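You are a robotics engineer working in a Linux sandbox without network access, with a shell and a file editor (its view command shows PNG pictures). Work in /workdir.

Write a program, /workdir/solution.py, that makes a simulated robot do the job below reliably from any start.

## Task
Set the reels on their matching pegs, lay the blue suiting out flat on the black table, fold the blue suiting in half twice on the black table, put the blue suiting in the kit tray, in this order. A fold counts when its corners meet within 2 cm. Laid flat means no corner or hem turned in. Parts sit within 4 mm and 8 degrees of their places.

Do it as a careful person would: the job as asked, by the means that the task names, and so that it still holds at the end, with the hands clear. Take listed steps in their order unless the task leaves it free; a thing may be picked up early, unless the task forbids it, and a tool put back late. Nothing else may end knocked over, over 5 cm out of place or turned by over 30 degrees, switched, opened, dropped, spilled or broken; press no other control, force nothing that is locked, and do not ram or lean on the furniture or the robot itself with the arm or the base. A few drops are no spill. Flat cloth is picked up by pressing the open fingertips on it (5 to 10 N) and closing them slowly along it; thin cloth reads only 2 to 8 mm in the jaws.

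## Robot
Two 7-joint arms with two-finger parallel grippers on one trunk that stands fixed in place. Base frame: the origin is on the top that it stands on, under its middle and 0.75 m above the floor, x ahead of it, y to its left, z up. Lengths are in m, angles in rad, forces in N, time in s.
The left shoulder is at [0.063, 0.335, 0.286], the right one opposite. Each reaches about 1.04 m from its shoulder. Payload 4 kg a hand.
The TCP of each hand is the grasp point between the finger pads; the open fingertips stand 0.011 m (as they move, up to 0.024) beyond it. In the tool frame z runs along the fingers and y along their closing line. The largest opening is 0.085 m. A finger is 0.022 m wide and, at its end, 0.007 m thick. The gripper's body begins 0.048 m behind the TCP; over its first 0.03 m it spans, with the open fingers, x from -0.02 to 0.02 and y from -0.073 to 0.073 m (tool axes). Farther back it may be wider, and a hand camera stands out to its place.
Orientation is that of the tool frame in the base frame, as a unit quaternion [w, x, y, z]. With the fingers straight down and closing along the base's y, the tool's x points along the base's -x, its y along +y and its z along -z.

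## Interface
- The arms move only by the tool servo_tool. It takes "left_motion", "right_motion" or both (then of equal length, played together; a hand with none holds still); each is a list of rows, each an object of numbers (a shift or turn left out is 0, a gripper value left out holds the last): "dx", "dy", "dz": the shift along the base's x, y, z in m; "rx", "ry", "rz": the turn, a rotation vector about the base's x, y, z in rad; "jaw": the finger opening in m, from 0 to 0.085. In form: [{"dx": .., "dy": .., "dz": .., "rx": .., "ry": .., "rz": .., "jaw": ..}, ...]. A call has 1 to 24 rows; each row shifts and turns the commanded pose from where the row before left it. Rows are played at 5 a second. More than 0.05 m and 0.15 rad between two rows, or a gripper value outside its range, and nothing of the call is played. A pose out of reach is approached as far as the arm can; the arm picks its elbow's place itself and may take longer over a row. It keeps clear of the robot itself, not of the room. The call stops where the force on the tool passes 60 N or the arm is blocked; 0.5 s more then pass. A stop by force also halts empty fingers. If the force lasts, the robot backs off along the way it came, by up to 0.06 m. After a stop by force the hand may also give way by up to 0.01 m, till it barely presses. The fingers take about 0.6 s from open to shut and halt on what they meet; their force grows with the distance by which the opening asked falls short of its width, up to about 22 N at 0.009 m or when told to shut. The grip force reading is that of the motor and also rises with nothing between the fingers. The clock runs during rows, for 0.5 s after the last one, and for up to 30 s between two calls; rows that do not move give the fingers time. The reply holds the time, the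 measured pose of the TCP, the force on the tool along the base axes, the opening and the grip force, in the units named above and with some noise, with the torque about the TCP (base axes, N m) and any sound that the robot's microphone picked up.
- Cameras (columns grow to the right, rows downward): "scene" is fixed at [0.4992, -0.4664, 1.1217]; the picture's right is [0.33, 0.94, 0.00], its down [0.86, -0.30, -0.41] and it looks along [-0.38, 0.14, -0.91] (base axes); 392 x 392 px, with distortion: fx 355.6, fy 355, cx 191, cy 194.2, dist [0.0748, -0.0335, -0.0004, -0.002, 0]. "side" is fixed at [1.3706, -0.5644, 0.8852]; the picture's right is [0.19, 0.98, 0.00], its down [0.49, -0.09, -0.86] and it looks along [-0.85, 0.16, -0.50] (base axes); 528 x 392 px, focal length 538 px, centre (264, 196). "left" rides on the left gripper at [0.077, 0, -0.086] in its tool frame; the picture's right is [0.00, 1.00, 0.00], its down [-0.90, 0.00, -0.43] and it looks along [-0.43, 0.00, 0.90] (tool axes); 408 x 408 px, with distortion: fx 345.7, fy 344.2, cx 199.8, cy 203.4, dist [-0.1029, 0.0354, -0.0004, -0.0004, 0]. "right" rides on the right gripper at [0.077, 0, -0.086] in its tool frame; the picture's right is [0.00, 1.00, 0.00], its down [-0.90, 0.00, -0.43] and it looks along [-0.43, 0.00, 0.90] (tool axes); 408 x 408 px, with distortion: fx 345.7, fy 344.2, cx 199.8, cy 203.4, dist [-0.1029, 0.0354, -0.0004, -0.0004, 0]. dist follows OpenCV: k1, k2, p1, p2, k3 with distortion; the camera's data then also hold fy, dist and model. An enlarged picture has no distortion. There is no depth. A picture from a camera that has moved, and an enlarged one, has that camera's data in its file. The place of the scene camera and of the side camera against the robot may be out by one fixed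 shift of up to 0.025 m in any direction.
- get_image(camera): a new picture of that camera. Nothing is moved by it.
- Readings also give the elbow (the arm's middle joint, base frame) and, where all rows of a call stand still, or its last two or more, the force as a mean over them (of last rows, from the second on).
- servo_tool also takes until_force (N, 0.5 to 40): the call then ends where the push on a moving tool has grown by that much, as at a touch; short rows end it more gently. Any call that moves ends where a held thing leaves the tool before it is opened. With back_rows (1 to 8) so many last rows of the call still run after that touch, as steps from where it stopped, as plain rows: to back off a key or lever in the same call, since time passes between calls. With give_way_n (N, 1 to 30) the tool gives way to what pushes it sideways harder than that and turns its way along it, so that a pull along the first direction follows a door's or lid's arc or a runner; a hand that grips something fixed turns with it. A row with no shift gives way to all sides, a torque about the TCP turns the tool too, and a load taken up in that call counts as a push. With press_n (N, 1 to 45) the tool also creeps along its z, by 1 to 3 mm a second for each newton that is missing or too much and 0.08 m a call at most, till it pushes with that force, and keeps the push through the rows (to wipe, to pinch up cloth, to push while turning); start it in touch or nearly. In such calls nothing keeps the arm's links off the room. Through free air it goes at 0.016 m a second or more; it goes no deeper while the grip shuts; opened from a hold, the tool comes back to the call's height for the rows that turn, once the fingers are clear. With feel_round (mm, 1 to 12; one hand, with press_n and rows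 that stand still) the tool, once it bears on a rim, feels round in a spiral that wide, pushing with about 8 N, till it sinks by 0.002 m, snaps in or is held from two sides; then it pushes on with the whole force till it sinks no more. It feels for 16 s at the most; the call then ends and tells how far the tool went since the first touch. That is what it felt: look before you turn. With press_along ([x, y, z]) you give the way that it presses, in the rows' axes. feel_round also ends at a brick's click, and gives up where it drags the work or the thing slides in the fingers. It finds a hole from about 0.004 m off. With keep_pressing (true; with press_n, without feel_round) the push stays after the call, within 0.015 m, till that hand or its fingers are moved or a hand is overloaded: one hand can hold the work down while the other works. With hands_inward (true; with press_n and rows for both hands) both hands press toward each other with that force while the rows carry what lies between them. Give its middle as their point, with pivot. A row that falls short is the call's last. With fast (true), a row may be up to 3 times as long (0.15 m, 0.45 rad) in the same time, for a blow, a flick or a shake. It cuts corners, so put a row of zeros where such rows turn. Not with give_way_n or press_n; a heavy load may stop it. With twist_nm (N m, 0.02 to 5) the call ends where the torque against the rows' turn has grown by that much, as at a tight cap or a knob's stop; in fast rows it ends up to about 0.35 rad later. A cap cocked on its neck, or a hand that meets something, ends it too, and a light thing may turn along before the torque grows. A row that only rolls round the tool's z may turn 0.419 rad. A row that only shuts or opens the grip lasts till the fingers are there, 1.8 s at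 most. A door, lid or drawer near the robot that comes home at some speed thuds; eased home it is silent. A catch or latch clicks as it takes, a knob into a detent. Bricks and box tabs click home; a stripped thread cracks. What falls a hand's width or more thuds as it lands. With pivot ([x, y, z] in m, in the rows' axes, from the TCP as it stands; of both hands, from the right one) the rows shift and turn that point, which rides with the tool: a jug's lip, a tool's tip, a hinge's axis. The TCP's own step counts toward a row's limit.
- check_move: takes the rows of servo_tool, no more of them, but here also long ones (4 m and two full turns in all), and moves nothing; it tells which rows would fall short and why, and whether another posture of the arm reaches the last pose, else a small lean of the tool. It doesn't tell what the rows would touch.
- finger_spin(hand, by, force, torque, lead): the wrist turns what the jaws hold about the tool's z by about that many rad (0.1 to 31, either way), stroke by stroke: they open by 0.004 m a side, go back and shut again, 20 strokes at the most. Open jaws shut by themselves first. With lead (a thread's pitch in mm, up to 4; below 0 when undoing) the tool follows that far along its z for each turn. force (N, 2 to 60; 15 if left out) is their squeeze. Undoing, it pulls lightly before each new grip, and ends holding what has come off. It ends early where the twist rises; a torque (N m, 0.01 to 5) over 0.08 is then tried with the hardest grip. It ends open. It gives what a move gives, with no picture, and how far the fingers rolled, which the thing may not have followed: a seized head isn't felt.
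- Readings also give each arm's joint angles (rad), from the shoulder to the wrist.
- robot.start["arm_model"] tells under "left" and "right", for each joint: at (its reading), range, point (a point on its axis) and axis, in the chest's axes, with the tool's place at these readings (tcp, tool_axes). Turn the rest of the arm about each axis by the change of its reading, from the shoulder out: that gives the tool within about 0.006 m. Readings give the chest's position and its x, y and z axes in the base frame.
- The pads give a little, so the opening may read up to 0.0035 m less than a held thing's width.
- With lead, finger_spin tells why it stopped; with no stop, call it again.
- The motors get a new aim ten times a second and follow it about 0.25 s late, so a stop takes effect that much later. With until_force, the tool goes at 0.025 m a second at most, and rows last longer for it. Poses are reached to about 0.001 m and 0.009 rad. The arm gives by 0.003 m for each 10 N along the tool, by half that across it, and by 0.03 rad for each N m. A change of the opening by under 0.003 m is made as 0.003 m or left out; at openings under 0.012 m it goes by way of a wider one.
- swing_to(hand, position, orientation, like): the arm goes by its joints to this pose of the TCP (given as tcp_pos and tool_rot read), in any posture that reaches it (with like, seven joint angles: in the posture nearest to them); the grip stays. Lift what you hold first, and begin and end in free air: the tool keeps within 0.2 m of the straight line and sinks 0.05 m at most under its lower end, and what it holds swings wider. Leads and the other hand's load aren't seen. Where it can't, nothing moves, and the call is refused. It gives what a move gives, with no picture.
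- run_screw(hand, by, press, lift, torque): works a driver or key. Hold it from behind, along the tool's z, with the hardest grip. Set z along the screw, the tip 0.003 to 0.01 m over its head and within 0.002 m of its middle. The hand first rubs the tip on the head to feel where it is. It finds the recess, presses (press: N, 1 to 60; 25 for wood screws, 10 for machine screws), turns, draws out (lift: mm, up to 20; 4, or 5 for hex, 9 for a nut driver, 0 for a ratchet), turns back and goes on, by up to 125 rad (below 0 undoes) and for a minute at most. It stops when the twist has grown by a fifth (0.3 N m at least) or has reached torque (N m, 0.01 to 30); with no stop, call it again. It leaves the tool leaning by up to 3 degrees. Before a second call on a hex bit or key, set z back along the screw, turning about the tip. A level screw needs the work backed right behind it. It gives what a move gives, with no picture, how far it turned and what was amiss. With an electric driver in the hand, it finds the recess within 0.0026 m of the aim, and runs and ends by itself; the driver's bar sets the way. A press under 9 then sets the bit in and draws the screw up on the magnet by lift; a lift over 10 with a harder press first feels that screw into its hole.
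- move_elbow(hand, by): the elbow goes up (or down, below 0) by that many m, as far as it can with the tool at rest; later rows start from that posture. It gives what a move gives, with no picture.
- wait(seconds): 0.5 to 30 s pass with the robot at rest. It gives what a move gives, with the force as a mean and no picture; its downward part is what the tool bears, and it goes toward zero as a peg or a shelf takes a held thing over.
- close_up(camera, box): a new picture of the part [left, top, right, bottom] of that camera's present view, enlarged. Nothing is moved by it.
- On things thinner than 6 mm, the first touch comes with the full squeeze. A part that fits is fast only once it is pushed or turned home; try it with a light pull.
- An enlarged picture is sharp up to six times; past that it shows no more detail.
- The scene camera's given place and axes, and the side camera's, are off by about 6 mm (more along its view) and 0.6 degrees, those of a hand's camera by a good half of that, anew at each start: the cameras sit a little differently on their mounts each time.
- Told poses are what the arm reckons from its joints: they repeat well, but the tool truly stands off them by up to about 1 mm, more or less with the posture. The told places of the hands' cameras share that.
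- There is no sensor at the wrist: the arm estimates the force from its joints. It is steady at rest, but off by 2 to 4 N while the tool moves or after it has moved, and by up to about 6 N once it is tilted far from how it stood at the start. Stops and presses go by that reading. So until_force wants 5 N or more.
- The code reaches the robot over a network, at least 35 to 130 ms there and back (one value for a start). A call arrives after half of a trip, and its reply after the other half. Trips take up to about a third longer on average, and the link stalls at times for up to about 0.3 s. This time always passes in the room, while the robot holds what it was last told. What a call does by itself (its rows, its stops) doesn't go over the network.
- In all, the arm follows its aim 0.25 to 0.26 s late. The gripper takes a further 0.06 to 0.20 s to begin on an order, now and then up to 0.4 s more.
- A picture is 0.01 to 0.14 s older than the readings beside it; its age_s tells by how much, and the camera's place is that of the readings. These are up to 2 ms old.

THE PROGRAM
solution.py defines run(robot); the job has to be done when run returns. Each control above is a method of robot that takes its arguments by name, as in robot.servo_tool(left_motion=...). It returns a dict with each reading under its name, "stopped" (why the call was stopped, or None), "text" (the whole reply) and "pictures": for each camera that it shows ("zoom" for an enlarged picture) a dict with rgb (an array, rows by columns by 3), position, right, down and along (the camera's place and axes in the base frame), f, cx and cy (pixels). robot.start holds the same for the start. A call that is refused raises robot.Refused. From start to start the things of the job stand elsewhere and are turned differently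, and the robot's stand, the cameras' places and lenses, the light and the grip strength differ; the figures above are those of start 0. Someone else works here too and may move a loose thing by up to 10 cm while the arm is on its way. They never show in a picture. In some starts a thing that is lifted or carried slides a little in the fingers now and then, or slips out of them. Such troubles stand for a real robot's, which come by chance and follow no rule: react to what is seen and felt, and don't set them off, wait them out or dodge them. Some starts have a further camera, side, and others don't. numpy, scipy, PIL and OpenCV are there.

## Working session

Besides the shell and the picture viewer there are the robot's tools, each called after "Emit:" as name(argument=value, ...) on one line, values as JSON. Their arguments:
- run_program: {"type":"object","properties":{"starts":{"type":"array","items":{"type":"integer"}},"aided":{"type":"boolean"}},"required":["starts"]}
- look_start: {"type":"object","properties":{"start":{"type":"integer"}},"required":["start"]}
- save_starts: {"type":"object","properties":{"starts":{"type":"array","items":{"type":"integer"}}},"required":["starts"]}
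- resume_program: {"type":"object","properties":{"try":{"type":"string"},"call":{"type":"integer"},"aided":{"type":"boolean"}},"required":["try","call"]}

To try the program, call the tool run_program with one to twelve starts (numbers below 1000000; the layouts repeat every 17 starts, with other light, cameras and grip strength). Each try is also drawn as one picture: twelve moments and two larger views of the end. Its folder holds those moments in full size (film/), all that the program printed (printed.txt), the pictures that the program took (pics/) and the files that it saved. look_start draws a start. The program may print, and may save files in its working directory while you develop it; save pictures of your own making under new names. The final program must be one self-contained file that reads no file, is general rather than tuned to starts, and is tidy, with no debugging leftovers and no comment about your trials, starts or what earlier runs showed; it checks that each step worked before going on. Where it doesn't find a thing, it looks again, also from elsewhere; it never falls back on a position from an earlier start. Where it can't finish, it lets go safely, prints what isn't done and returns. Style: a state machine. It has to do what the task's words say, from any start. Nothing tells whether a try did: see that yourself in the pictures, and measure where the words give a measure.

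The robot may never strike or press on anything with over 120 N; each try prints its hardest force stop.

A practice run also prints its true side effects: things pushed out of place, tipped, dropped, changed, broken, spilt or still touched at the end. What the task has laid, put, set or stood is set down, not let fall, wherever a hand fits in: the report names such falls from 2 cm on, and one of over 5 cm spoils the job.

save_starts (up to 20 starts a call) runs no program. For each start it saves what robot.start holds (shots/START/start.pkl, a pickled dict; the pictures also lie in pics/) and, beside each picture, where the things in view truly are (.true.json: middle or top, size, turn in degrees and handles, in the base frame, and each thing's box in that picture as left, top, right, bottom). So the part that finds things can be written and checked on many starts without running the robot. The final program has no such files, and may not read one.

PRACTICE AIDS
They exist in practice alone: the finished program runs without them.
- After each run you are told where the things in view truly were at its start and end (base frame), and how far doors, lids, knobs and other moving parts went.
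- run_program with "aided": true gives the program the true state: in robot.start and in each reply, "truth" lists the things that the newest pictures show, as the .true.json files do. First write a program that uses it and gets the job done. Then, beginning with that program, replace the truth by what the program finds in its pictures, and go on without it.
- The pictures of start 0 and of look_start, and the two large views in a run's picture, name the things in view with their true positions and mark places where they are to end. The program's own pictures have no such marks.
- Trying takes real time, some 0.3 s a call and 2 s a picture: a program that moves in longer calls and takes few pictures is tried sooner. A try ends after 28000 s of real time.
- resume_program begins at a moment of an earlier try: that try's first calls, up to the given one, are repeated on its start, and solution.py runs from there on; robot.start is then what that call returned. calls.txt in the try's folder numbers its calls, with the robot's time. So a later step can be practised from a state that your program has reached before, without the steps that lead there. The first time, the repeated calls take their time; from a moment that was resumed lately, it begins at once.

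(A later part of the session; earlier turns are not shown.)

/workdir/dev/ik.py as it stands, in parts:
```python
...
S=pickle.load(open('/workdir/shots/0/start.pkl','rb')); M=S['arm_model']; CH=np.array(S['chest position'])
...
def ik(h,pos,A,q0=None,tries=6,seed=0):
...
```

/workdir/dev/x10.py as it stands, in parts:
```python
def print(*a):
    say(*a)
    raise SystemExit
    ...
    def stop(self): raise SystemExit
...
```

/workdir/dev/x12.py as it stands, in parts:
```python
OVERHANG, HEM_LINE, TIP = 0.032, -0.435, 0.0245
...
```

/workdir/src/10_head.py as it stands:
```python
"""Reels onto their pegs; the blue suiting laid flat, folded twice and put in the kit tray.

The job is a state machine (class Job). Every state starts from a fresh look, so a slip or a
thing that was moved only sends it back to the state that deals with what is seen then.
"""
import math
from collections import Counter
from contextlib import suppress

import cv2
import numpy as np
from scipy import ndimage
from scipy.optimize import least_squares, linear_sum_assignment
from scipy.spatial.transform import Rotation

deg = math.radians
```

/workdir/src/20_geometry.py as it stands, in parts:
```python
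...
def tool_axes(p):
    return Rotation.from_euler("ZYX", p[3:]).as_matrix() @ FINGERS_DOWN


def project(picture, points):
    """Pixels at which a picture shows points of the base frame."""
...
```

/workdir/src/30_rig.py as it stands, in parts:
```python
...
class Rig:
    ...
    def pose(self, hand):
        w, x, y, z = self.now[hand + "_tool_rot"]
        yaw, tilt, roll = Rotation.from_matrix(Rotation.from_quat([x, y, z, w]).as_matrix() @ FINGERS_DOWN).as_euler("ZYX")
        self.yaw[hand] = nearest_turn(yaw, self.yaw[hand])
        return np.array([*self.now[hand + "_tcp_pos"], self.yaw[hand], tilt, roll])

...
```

View /workdir/view/a.png

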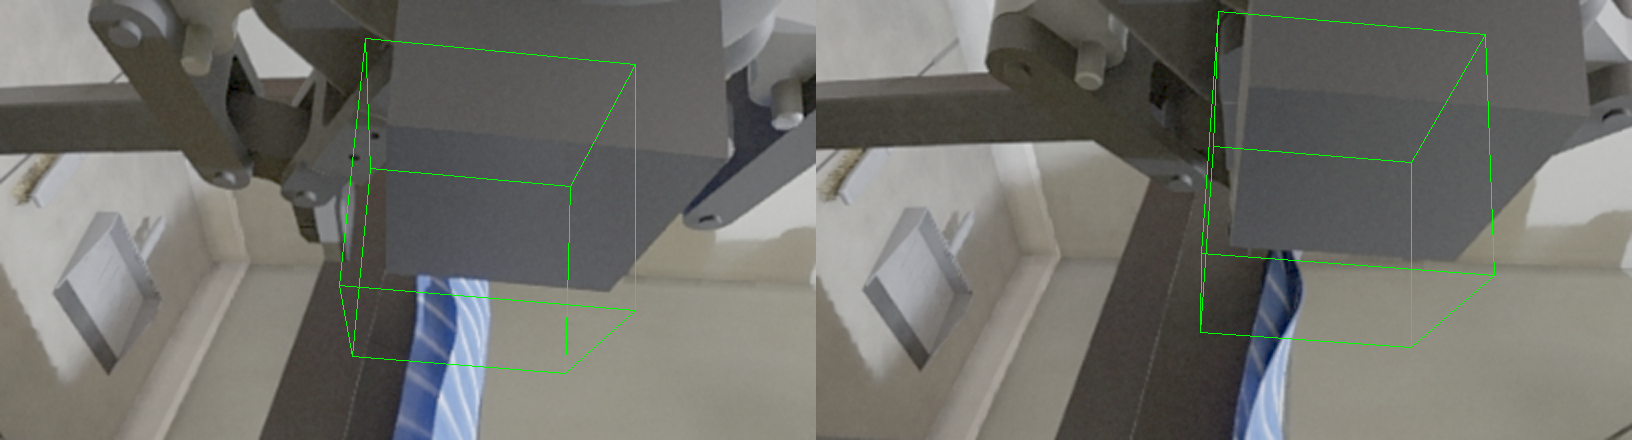

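```bash
cd /workdir; python - <<E
import cv2,numpy as np,pickle,glob,json
exec(''.join(open(f).read() for f in ['src/10_head.py','src/20_geometry.py']))
P=pickle.load(open('runs/045_start305/log.pkl','rb'))
obs={14:[(386,274),(610,291),(727,159),(388,126)],16:[(415,246),(640,262),(773,118),(432,87)]}
def f(v):
    X,y0,y1,z1,z2=v; r=[]
    for k in obs:
        e=P[k]; p=e['pic']; T,(w,x,y,z),_=e['tcp']['right']; A=Rotation.from_quat([x,y,z,w]).as_matrix()
        B=np.array([[X,y0,z1],[X,y1,z1],[X,y1,z2],[X,y0,z2]])
        r.append((project(p,np.array(T)+B@A.T)*2-obs[k]).ravel())
    return np.concatenate(r)
r=least_squares(f,[-0.066,-0.016,0.016,-0.075,-0.105]); print(r.x.round(4),np.abs(r.fun).max())
E
```

```text
[-0.054  -0.0122  0.0208 -0.08   -0.117 ] 3.5420327611018365
```

```bash
cd /workdir
cat > dev/clr.py <<'E'
import sys; sys.path.insert(0,'/workdir/dev')
from ik import *
E=0.3705; TIP=0.0245
def boxpts(x,y,z,n=5): return np.array([[a,b,c] for a in np.linspace(*x,n) for b in np.linspace(*y,n) for c in np.linspace(*z,n)])
def cyl(r,z0,z1,n=4): return np.array([[r*math.cos(a),r*math.sin(a),c] for a in np.arange(16)*math.pi/8 for c in np.linspace(z0,z1,n)])
def hand(jaw):
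    g=jaw/2; tip=0.0245-0.0135*(jaw/0.085)**3
    return {'tip':np.vstack([boxpts((-.011,.011),(s*g,s*(g+.007)),(tip-.02,tip),3) for s in(-1,1)]),
     'fing':np.vstack([boxpts((-.012,.012),(s*g,s*(g+.018)),(tip-.045,tip-.03),3) for s in(-1,1)]),
     'knuck':boxpts((-.02,.02),(-.045-.33*jaw,.045+.33*jaw),(-.078,-.048)),'base':cyl(.04,-.13,-.078),
     'box':boxpts((-.061,-.03),(-.017,.017),(-.118,-.078)),'cam':boxpts((.03,.095),(-.022,.022),(-.11,-.075)),'wrist':cyl(.047,-.307,-.13,8)}
def axes(az,el,raised): return Rotation.from_rotvec([0,-deg(raised),0]).as_matrix()@tool_axes(pose((0,0),0,deg(az+90),0,deg(90-el)))
def dbox(P,lo,hi):
    d=np.maximum(np.array(lo)-P,P-np.array(hi)); return (np.linalg.norm(np.maximum(d,0),axis=1)+np.minimum(d.max(1),0)).min()
def pts(tip,A,jaw): 
    T=np.array(tip)-TIP*A[:,2]; return T,{k:T+v@A.T for k,v in hand(jaw).items()}
def cam(T,A,h):
    s,c=math.sin(.444),math.cos(.444)
    return {**S['pictures'][h],'position':T+A@[.077,0,-.086],'right':A[:,1],'down':A@[-c,0,-s],'along':A@[-s,0,c]}
LIKE = {'left': [0.85, 1.35, 0, 0.9, -1.7, 1.0, 1.1], 'right': [-0.3, 1.2, 0, 1.1, 0.8, 1.6, -1.2]}
def study(L,R,path,w,hem=-0.435,inL=0.024,inR=0.012):
    q=dict(LIKE)
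    for x,z,rl,rr,jaw in path:
        out='%6.3f %6.3f'%(x,z); P={}
        for h,(az,el),y,r,cy in (('left',L,hem-inL,rl,hem),('right',R,hem-w+inR,rr,hem-w)):
            A=axes(az,el,r); T,P[h]=pts((E+x,y,z),A,jaw)
            e,q[h]=ik(h,T,A,q[h],tries=1)
            d=min((dbox(v,(-1,-1,-.08),(E,1,0)),k) for k,v in P[h].items() if k!='tip'); dt=dbox(P[h]['tip'],(-1,-1,-.08),(E,1,0))
            tr=min(min(dbox(v,(0,-.272,0),(.368,0,.022)),dbox(v,(0,-.25,0),(.345,0,.057))) for v in P[h].values())
            out+=' | %s e%d q%s tip%d %s%d tray%d px%s'%(h[0],e*1000,np.round(q[h][[1,3,4,5]],1),dt*1000,d[1],d[0]*1000,tr*1000,project(cam(T,A,h),[E+.028,cy,-.007]).astype(int))
        a,b=(np.vstack(list(P[h].values())) for h in P)
        print(out,'hh%d'%(1000*np.linalg.norm(a[:,None]-b[None],axis=-1).min()))
if __name__=='__main__':
    path=[(.05,-.008,0,0,.06),(.016,-.008,0,0,.06),(.018,0,0,0,0),(.015,.04,15,15,0),(-.03,.15,40,45,0),(.06,.29,40,45,0),(-.165,.14,40,45,0),(-.03,.065,45,58,0),(-.02,.055,45,58,0),(.014,.012,20,20,0.018)]
    for L in ((65,22),(68,26)):
        print(L); study(L,(30,10),path,0.148)
    study((65,22),(30,10),path[:3]+path[5:6],0.297)
E
python dev/clr.py
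```

```text
(65, 22)
 0.050 -0.008 | l e0 q[ 1.7  0.3 -1.3  1.1] tip42 box40 tray66 px[190 339] | r e0 q[1.6 0.7 0.5 2. ] tip49 fing74 tray224 px[211 230] hh26
 0.016 -0.008 | l e0 q[ 1.6  0.6 -1.4  1. ] tip12 box15 tray42 px[171 303] | r e0 q[1.5 0.9 0.7 1.9] tip19 fing44 tray207 px[200 229] hh26
 0.018  0.000 | l e0 q[ 1.5  0.6 -1.4  1. ] tip8 fing20 tray45 px[151 299] | r e0 q[1.5 0.9 0.7 1.9] tip12 fing37 tray208 px[179 227] hh26
 0.015  0.040 | l e0 q[ 1.3  0.9 -1.5  0.9] tip32 fing40 tray66 px[ 65 282] | r e0 q[1.2 1.2 0.6 1.7] tip34 fing52 tray209 px[ 85 219] hh26
-0.030  0.150 | l e0 q[ 1.   1.3 -1.6  0.5] tip139 fing148 tray135 px[-24 282] | r e0 q[0.6 1.8 0.6 1.3] tip141 fing156 tray257 px[ -4 210] hh23
 0.060  0.290 | l e0 q[ 0.9  0.9 -1.   0.8] tip285 fing295 tray266 px[ 41 342] | r e0 q[0.6 1.3 0.6 1.7] tip288 fing308 tray372 px[ 70 217] hh23
-0.165  0.140 | l e0 q[ 0.9  1.5 -2.2  0.4] tip129 fing138 tray127 px[-278  136] | r e0 q[0.4 2.3 0.8 1. ] tip131 fing146 tray249 px[-357  178] hh23
-0.030  0.065 | l e0 q[ 1.1  1.3 -2.   0.5] tip54 fing63 tray68 px[  4 269] | r e0 q[0.6 2.  0.8 0.9] tip57 fing77 tray215 px[ 46 215] hh18
-0.020  0.055 | l e0 q[ 1.1  1.3 -2.   0.5] tip44 fing53 tray63 px[ 26 277] | r e0 q[0.7 2.  0.8 0.9] tip47 fing67 tray210 px[ 66 217] hh18
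 0.014  0.012 | l e0 q[ 1.3  0.9 -1.5  0.8] tip8 fing21 tray44 px[115 292] | r e0 q[1.2 1.3 0.6 1.6] tip13 fing38 tray204 px[141 224] hh26
(68, 26)
 0.050 -0.008 | l e0 q[ 1.6  0.5 -1.3  1. ] tip42 box37 tray62 px[186 340] | r e0 q[1.6 0.7 0.5 2. ] tip49 fing74 tray224 px[211 230] hh31
 0.016 -0.008 | l e0 q[ 1.5  0.7 -1.4  0.9] tip12 fing21 tray44 px[166 298] | r e0 q[1.5 0.9 0.7 1.9] tip19 fing44 tray207 px[200 229] hh31
 0.018  0.000 | l e0 q[ 1.5  0.7 -1.4  0.9] tip7 fing19 tray48 px[146 294] | r e0 q[1.5 0.9 0.7 1.9] tip12 fing37 tray208 px[179 227] hh31
 0.015  0.040 | l e0 q[ 1.3  1.  -1.5  0.8] tip32 fing41 tray70 px[ 67 275] | r e0 q[1.2 1.2 0.6 1.7] tip34 fing52 tray209 px[ 85 219] hh31
-0.030  0.150 | l e0 q[ 0.9  1.3 -1.7  0.4] tip139 fing148 tray137 px[-13 275] | r e0 q[0.6 1.8 0.6 1.3] tip141 fing156 tray257 px[ -4 210] hh26
 0.060  0.290 | l e0 q[ 0.9  1.  -1.   0.6] tip285 fing295 tray265 px[ 47 344] | r e0 q[0.6 1.3 0.6 1.7] tip288 fing308 tray372 px[ 70 217] hh26
-0.165  0.140 | l e0 q[ 0.9  1.5  0.4 -0.2] tip129 fing138 tray129 px[-227  124] | r e0 q[0.4 2.3 0.8 1. ] tip131 fing146 tray249 px[-357  178] hh26
-0.030  0.065 | l e0 q[ 1.1  1.4  0.9 -0.4] tip54 fing64 tray71 px[ 12 261] | r e0 q[0.6 2.  0.8 0.9] tip57 fing77 tray215 px[ 46 215] hh21
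-0.020  0.055 | l e0 q[ 1.1  1.3  0.9 -0.4] tip44 fing54 tray66 px[ 31 269] | r e0 q[0.7 2.  0.8 0.9] tip47 fing67 tray210 px[ 66 217] hh21
 0.014  0.012 | l e0 q[ 1.3  1.   1.6 -0.7] tip8 fing19 tray50 px[113 286] | r e0 q[1.2 1.3 0.6 1.6] tip13 fing38 tray204 px[141 224] hh31
 0.050 -0.008 | l e0 q[ 1.7  0.3 -1.3  1.1] tip42 box40 tray66 px[190 339] | r e0 q[1.7 0.4 0.7 2. ] tip49 fing74 tray354 px[211 230] hh150
 0.016 -0.008 | l e0 q[ 1.6  0.6 -1.4  1. ] tip12 box15 tray42 px[171 303] | r e0 q[1.6 0.7 0.9 1.9] tip19 fing44 tray342 px[200 229] hh150
 0.018  0.000 | l e0 q[ 1.5  0.6 -1.4  1. ] tip8 fing20 tray45 px[151 299] | r e0 q[1.6 0.7 0.9 1.9] tip12 fing37 tray343 px[179 227] hh150
 0.060  0.290 | l e0 q[ 0.9  0.9 -1.   0.8] tip285 fing295 tray266 px[ 41 342] | r e0 q[0.7 1.1 0.7 1.6] tip288 fing308 tray474 px[ 70 217] hh147
```

```bash
cd /workdir; python - <<E
import sys; sys.path.insert(0,'dev')
from clr import *
path=[(.04,-.008,0,0,.06),(.016,-.008,0,0,.06),(.018,0,0,0,0),(.015,.04,15,15,0),(-.03,.15,25,40,0),(.055,.29,25,40,0),(-.165,.14,25,40,0),(-.115,.14,25,40,0),(-.02,.055,40,50,0),(.014,.012,15,15,0.018),(.014,.008,10,10,0.018)]
study((63,19),(31,10),path,0.148,hem=-0.42)
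E
```

```text
 0.040 -0.008 | l e0 q[ 1.7  0.4 -1.4  1.2] tip35 box33 tray55 px[188 330] | r e0 q[1.6 0.8 0.7 2. ] tip40 fing64 tray204 px[208 230] hh20
 0.016 -0.008 | l e0 q[ 1.6  0.6 -1.5  1.1] tip12 box12 tray33 px[175 306] | r e0 q[1.5 1.  0.7 1.9] tip18 fing43 tray191 px[200 228] hh20
 0.018  0.000 | l e0 q[ 1.6  0.6 -1.5  1.1] tip8 box20 tray36 px[154 303] | r e0 q[1.5 1.  0.7 1.9] tip12 fing37 tray193 px[179 227] hh20
 0.015  0.040 | l e0 q[ 1.4  0.9 -1.5  0.9] tip32 fing40 tray55 px[ 64 288] | r e0 q[1.2 1.3 0.6 1.7] tip34 fing51 tray194 px[ 85 219] hh20
-0.030  0.150 | l e0 q[ 1.   1.2 -1.5  0.8] tip140 knuck141 tray128 px[-95 249] | r e0 q[0.7 1.8 0.6 1.4] tip141 fing154 tray242 px[-26 209] hh17
 0.055  0.290 | l e0 q[ 1.   0.7 -1.1  1. ] tip284 fing292 tray264 px[-41 305] | r e0 q[0.6 1.3 0.6 1.8] tip287 fing305 tray358 px[ 42 217] hh17
-0.165  0.140 | l e0 q[ 0.9  1.5 -1.9  0.7] tip130 knuck131 tray119 px[-567    3] | r e0 q[0.5 2.2 0.7 1.1] tip131 fing144 tray232 px[-453  168] hh17
-0.115  0.140 | l e0 q[ 1.   1.4 -1.7  0.7] tip130 knuck131 tray119 px[-320  129] | r e0 q[0.6 2.1 0.7 1.2] tip131 fing144 tray232 px[-232  189] hh17
-0.020  0.055 | l e0 q[ 1.1  1.3 -1.8  0.6] tip44 fing52 tray49 px[ 13 275] | r e0 q[0.8 1.9 0.7 1. ] tip47 fing63 tray193 px[ 49 216] hh15
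 0.014  0.012 | l e0 q[ 1.4  0.9 -1.5  0.9] tip8 fing21 tray34 px[116 295] | r e0 q[1.3 1.2 0.6 1.7] tip12 fing37 tray189 px[141 223] hh20
 0.014  0.008 | l e0 q[ 1.5  0.8 -1.5  1. ] tip7 fing19 tray33 px[126 295] | r e0 q[1.4 1.2 0.6 1.7] tip11 fing35 tray189 px[151 224] hh20
```

```bash
cd /workdir; python - <<E
import sys; sys.path.insert(0,'dev')
from clr import *
path=[(.04,-.008,0,0,.06),(.016,-.008,0,0,.06),(.018,0,0,0,0),(.055,.29,25,25,0),(-.165,.14,25,25,0),(-.02,.055,42,42,0),(-.015,.05,40,40,0),(.014,.010,10,10,0.018)]
study((64,19),(24,18),path,0.148,hem=-0.42)
study((64,19),(24,18),path,0.297,hem=-0.42)
E
```

```text
 0.040 -0.008 | l e0 q[ 1.6  0.5 -1.4  1.1] tip35 box31 tray52 px[188 331] | r e0 q[1.5 0.8 0.6 1.9] tip38 fing64 tray216 px[213 227] hh38
 0.016 -0.008 | l e0 q[ 1.6  0.6 -1.5  1.1] tip12 box11 tray31 px[175 305] | r e0 q[1.5 1.  0.6 1.9] tip23 fing45 tray205 px[197 233] hh38
 0.018  0.000 | l e0 q[ 1.6  0.6 -1.5  1.1] tip8 box19 tray34 px[154 302] | r e0 q[1.4 1.  0.6 1.9] tip12 fing40 tray206 px[177 229] hh38
 0.055  0.290 | l e0 q[ 1.   0.8 -1.1  1. ] tip284 knuck291 tray263 px[-43 308] | r e0 q[0.8 1.1 0.6 2. ] tip288 fing305 tray372 px[  5 179] hh38
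-0.165  0.140 | l e0 q[ 0.9  1.5 -1.9  0.7] tip130 knuck130 tray119 px[-559   -1] | r e0 q[0.6 2.1 0.6 1.2] tip132 fing143 tray243 px[-702  135] hh38
-0.020  0.055 | l e0 q[ 1.1  1.3 -1.9  0.6] tip44 fing52 tray48 px[ 16 278] | r e0 q[0.7 1.9 0.6 1. ] tip48 fing66 tray208 px[ 48 202] hh38
-0.015  0.050 | l e0 q[ 1.1  1.3 -1.8  0.6] tip39 fing47 tray46 px[ 25 279] | r e0 q[0.8 1.8 0.6 1.1] tip43 fing61 tray206 px[ 57 204] hh38
 0.014  0.010 | l e0 q[ 1.4  0.8 -1.5  1. ] tip7 fing19 tray32 px[121 293] | r e0 q[1.3 1.2 0.5 1.7] tip13 fing40 tray204 px[146 224] hh38
 0.040 -0.008 | l e0 q[ 1.6  0.5 -1.4  1.1] tip35 box31 tray52 px[188 331] | r e0 q[1.6 0.5 0.8 2. ] tip38 fing64 tray351 px[213 227] hh164
 0.016 -0.008 | l e0 q[ 1.6  0.6 -1.5  1.1] tip12 box11 tray31 px[175 305] | r e0 q[1.6 0.7 0.8 1.9] tip23 fing45 tray342 px[197 233] hh164
 0.018  0.000 | l e0 q[ 1.6  0.6 -1.5  1.1] tip8 box19 tray34 px[154 302] | r e0 q[1.5 0.7 0.8 1.9] tip12 fing40 tray343 px[177 229] hh167
 0.055  0.290 | l e0 q[ 1.   0.8 -1.1  1. ] tip284 knuck291 tray263 px[-43 308] | r e0 q[0.9 0.8 0.7 1.9] tip288 fing305 tray471 px[  5 179] hh167
-0.165  0.140 | l e0 q[ 0.9  1.5 -1.9  0.7] tip130 knuck130 tray119 px[-559   -1] | r e0 q[0.7 1.9 0.8 1.2] tip132 fing143 tray370 px[-702  135] hh167
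-0.020  0.055 | l e0 q[ 1.1  1.3 -1.9  0.6] tip44 fing52 tray48 px[ 16 278] | r e0 q[0.8 1.7 0.7 1. ] tip48 fing66 tray345 px[ 48 202] hh167
-0.015  0.050 | l e0 q[ 1.1  1.3 -1.8  0.6] tip39 fing47 tray46 px[ 25 279] | r e0 q[0.9 1.6 0.7 1.1] tip43 fing61 tray343 px[ 57 204] hh167
 0.014  0.010 | l e0 q[ 1.4  0.8 -1.5  1. ] tip7 fing19 tray32 px[121 293] | r e0 q[1.4 1.  0.7 1.7] tip13 fing40 tray341 px[146 224] hh165
```

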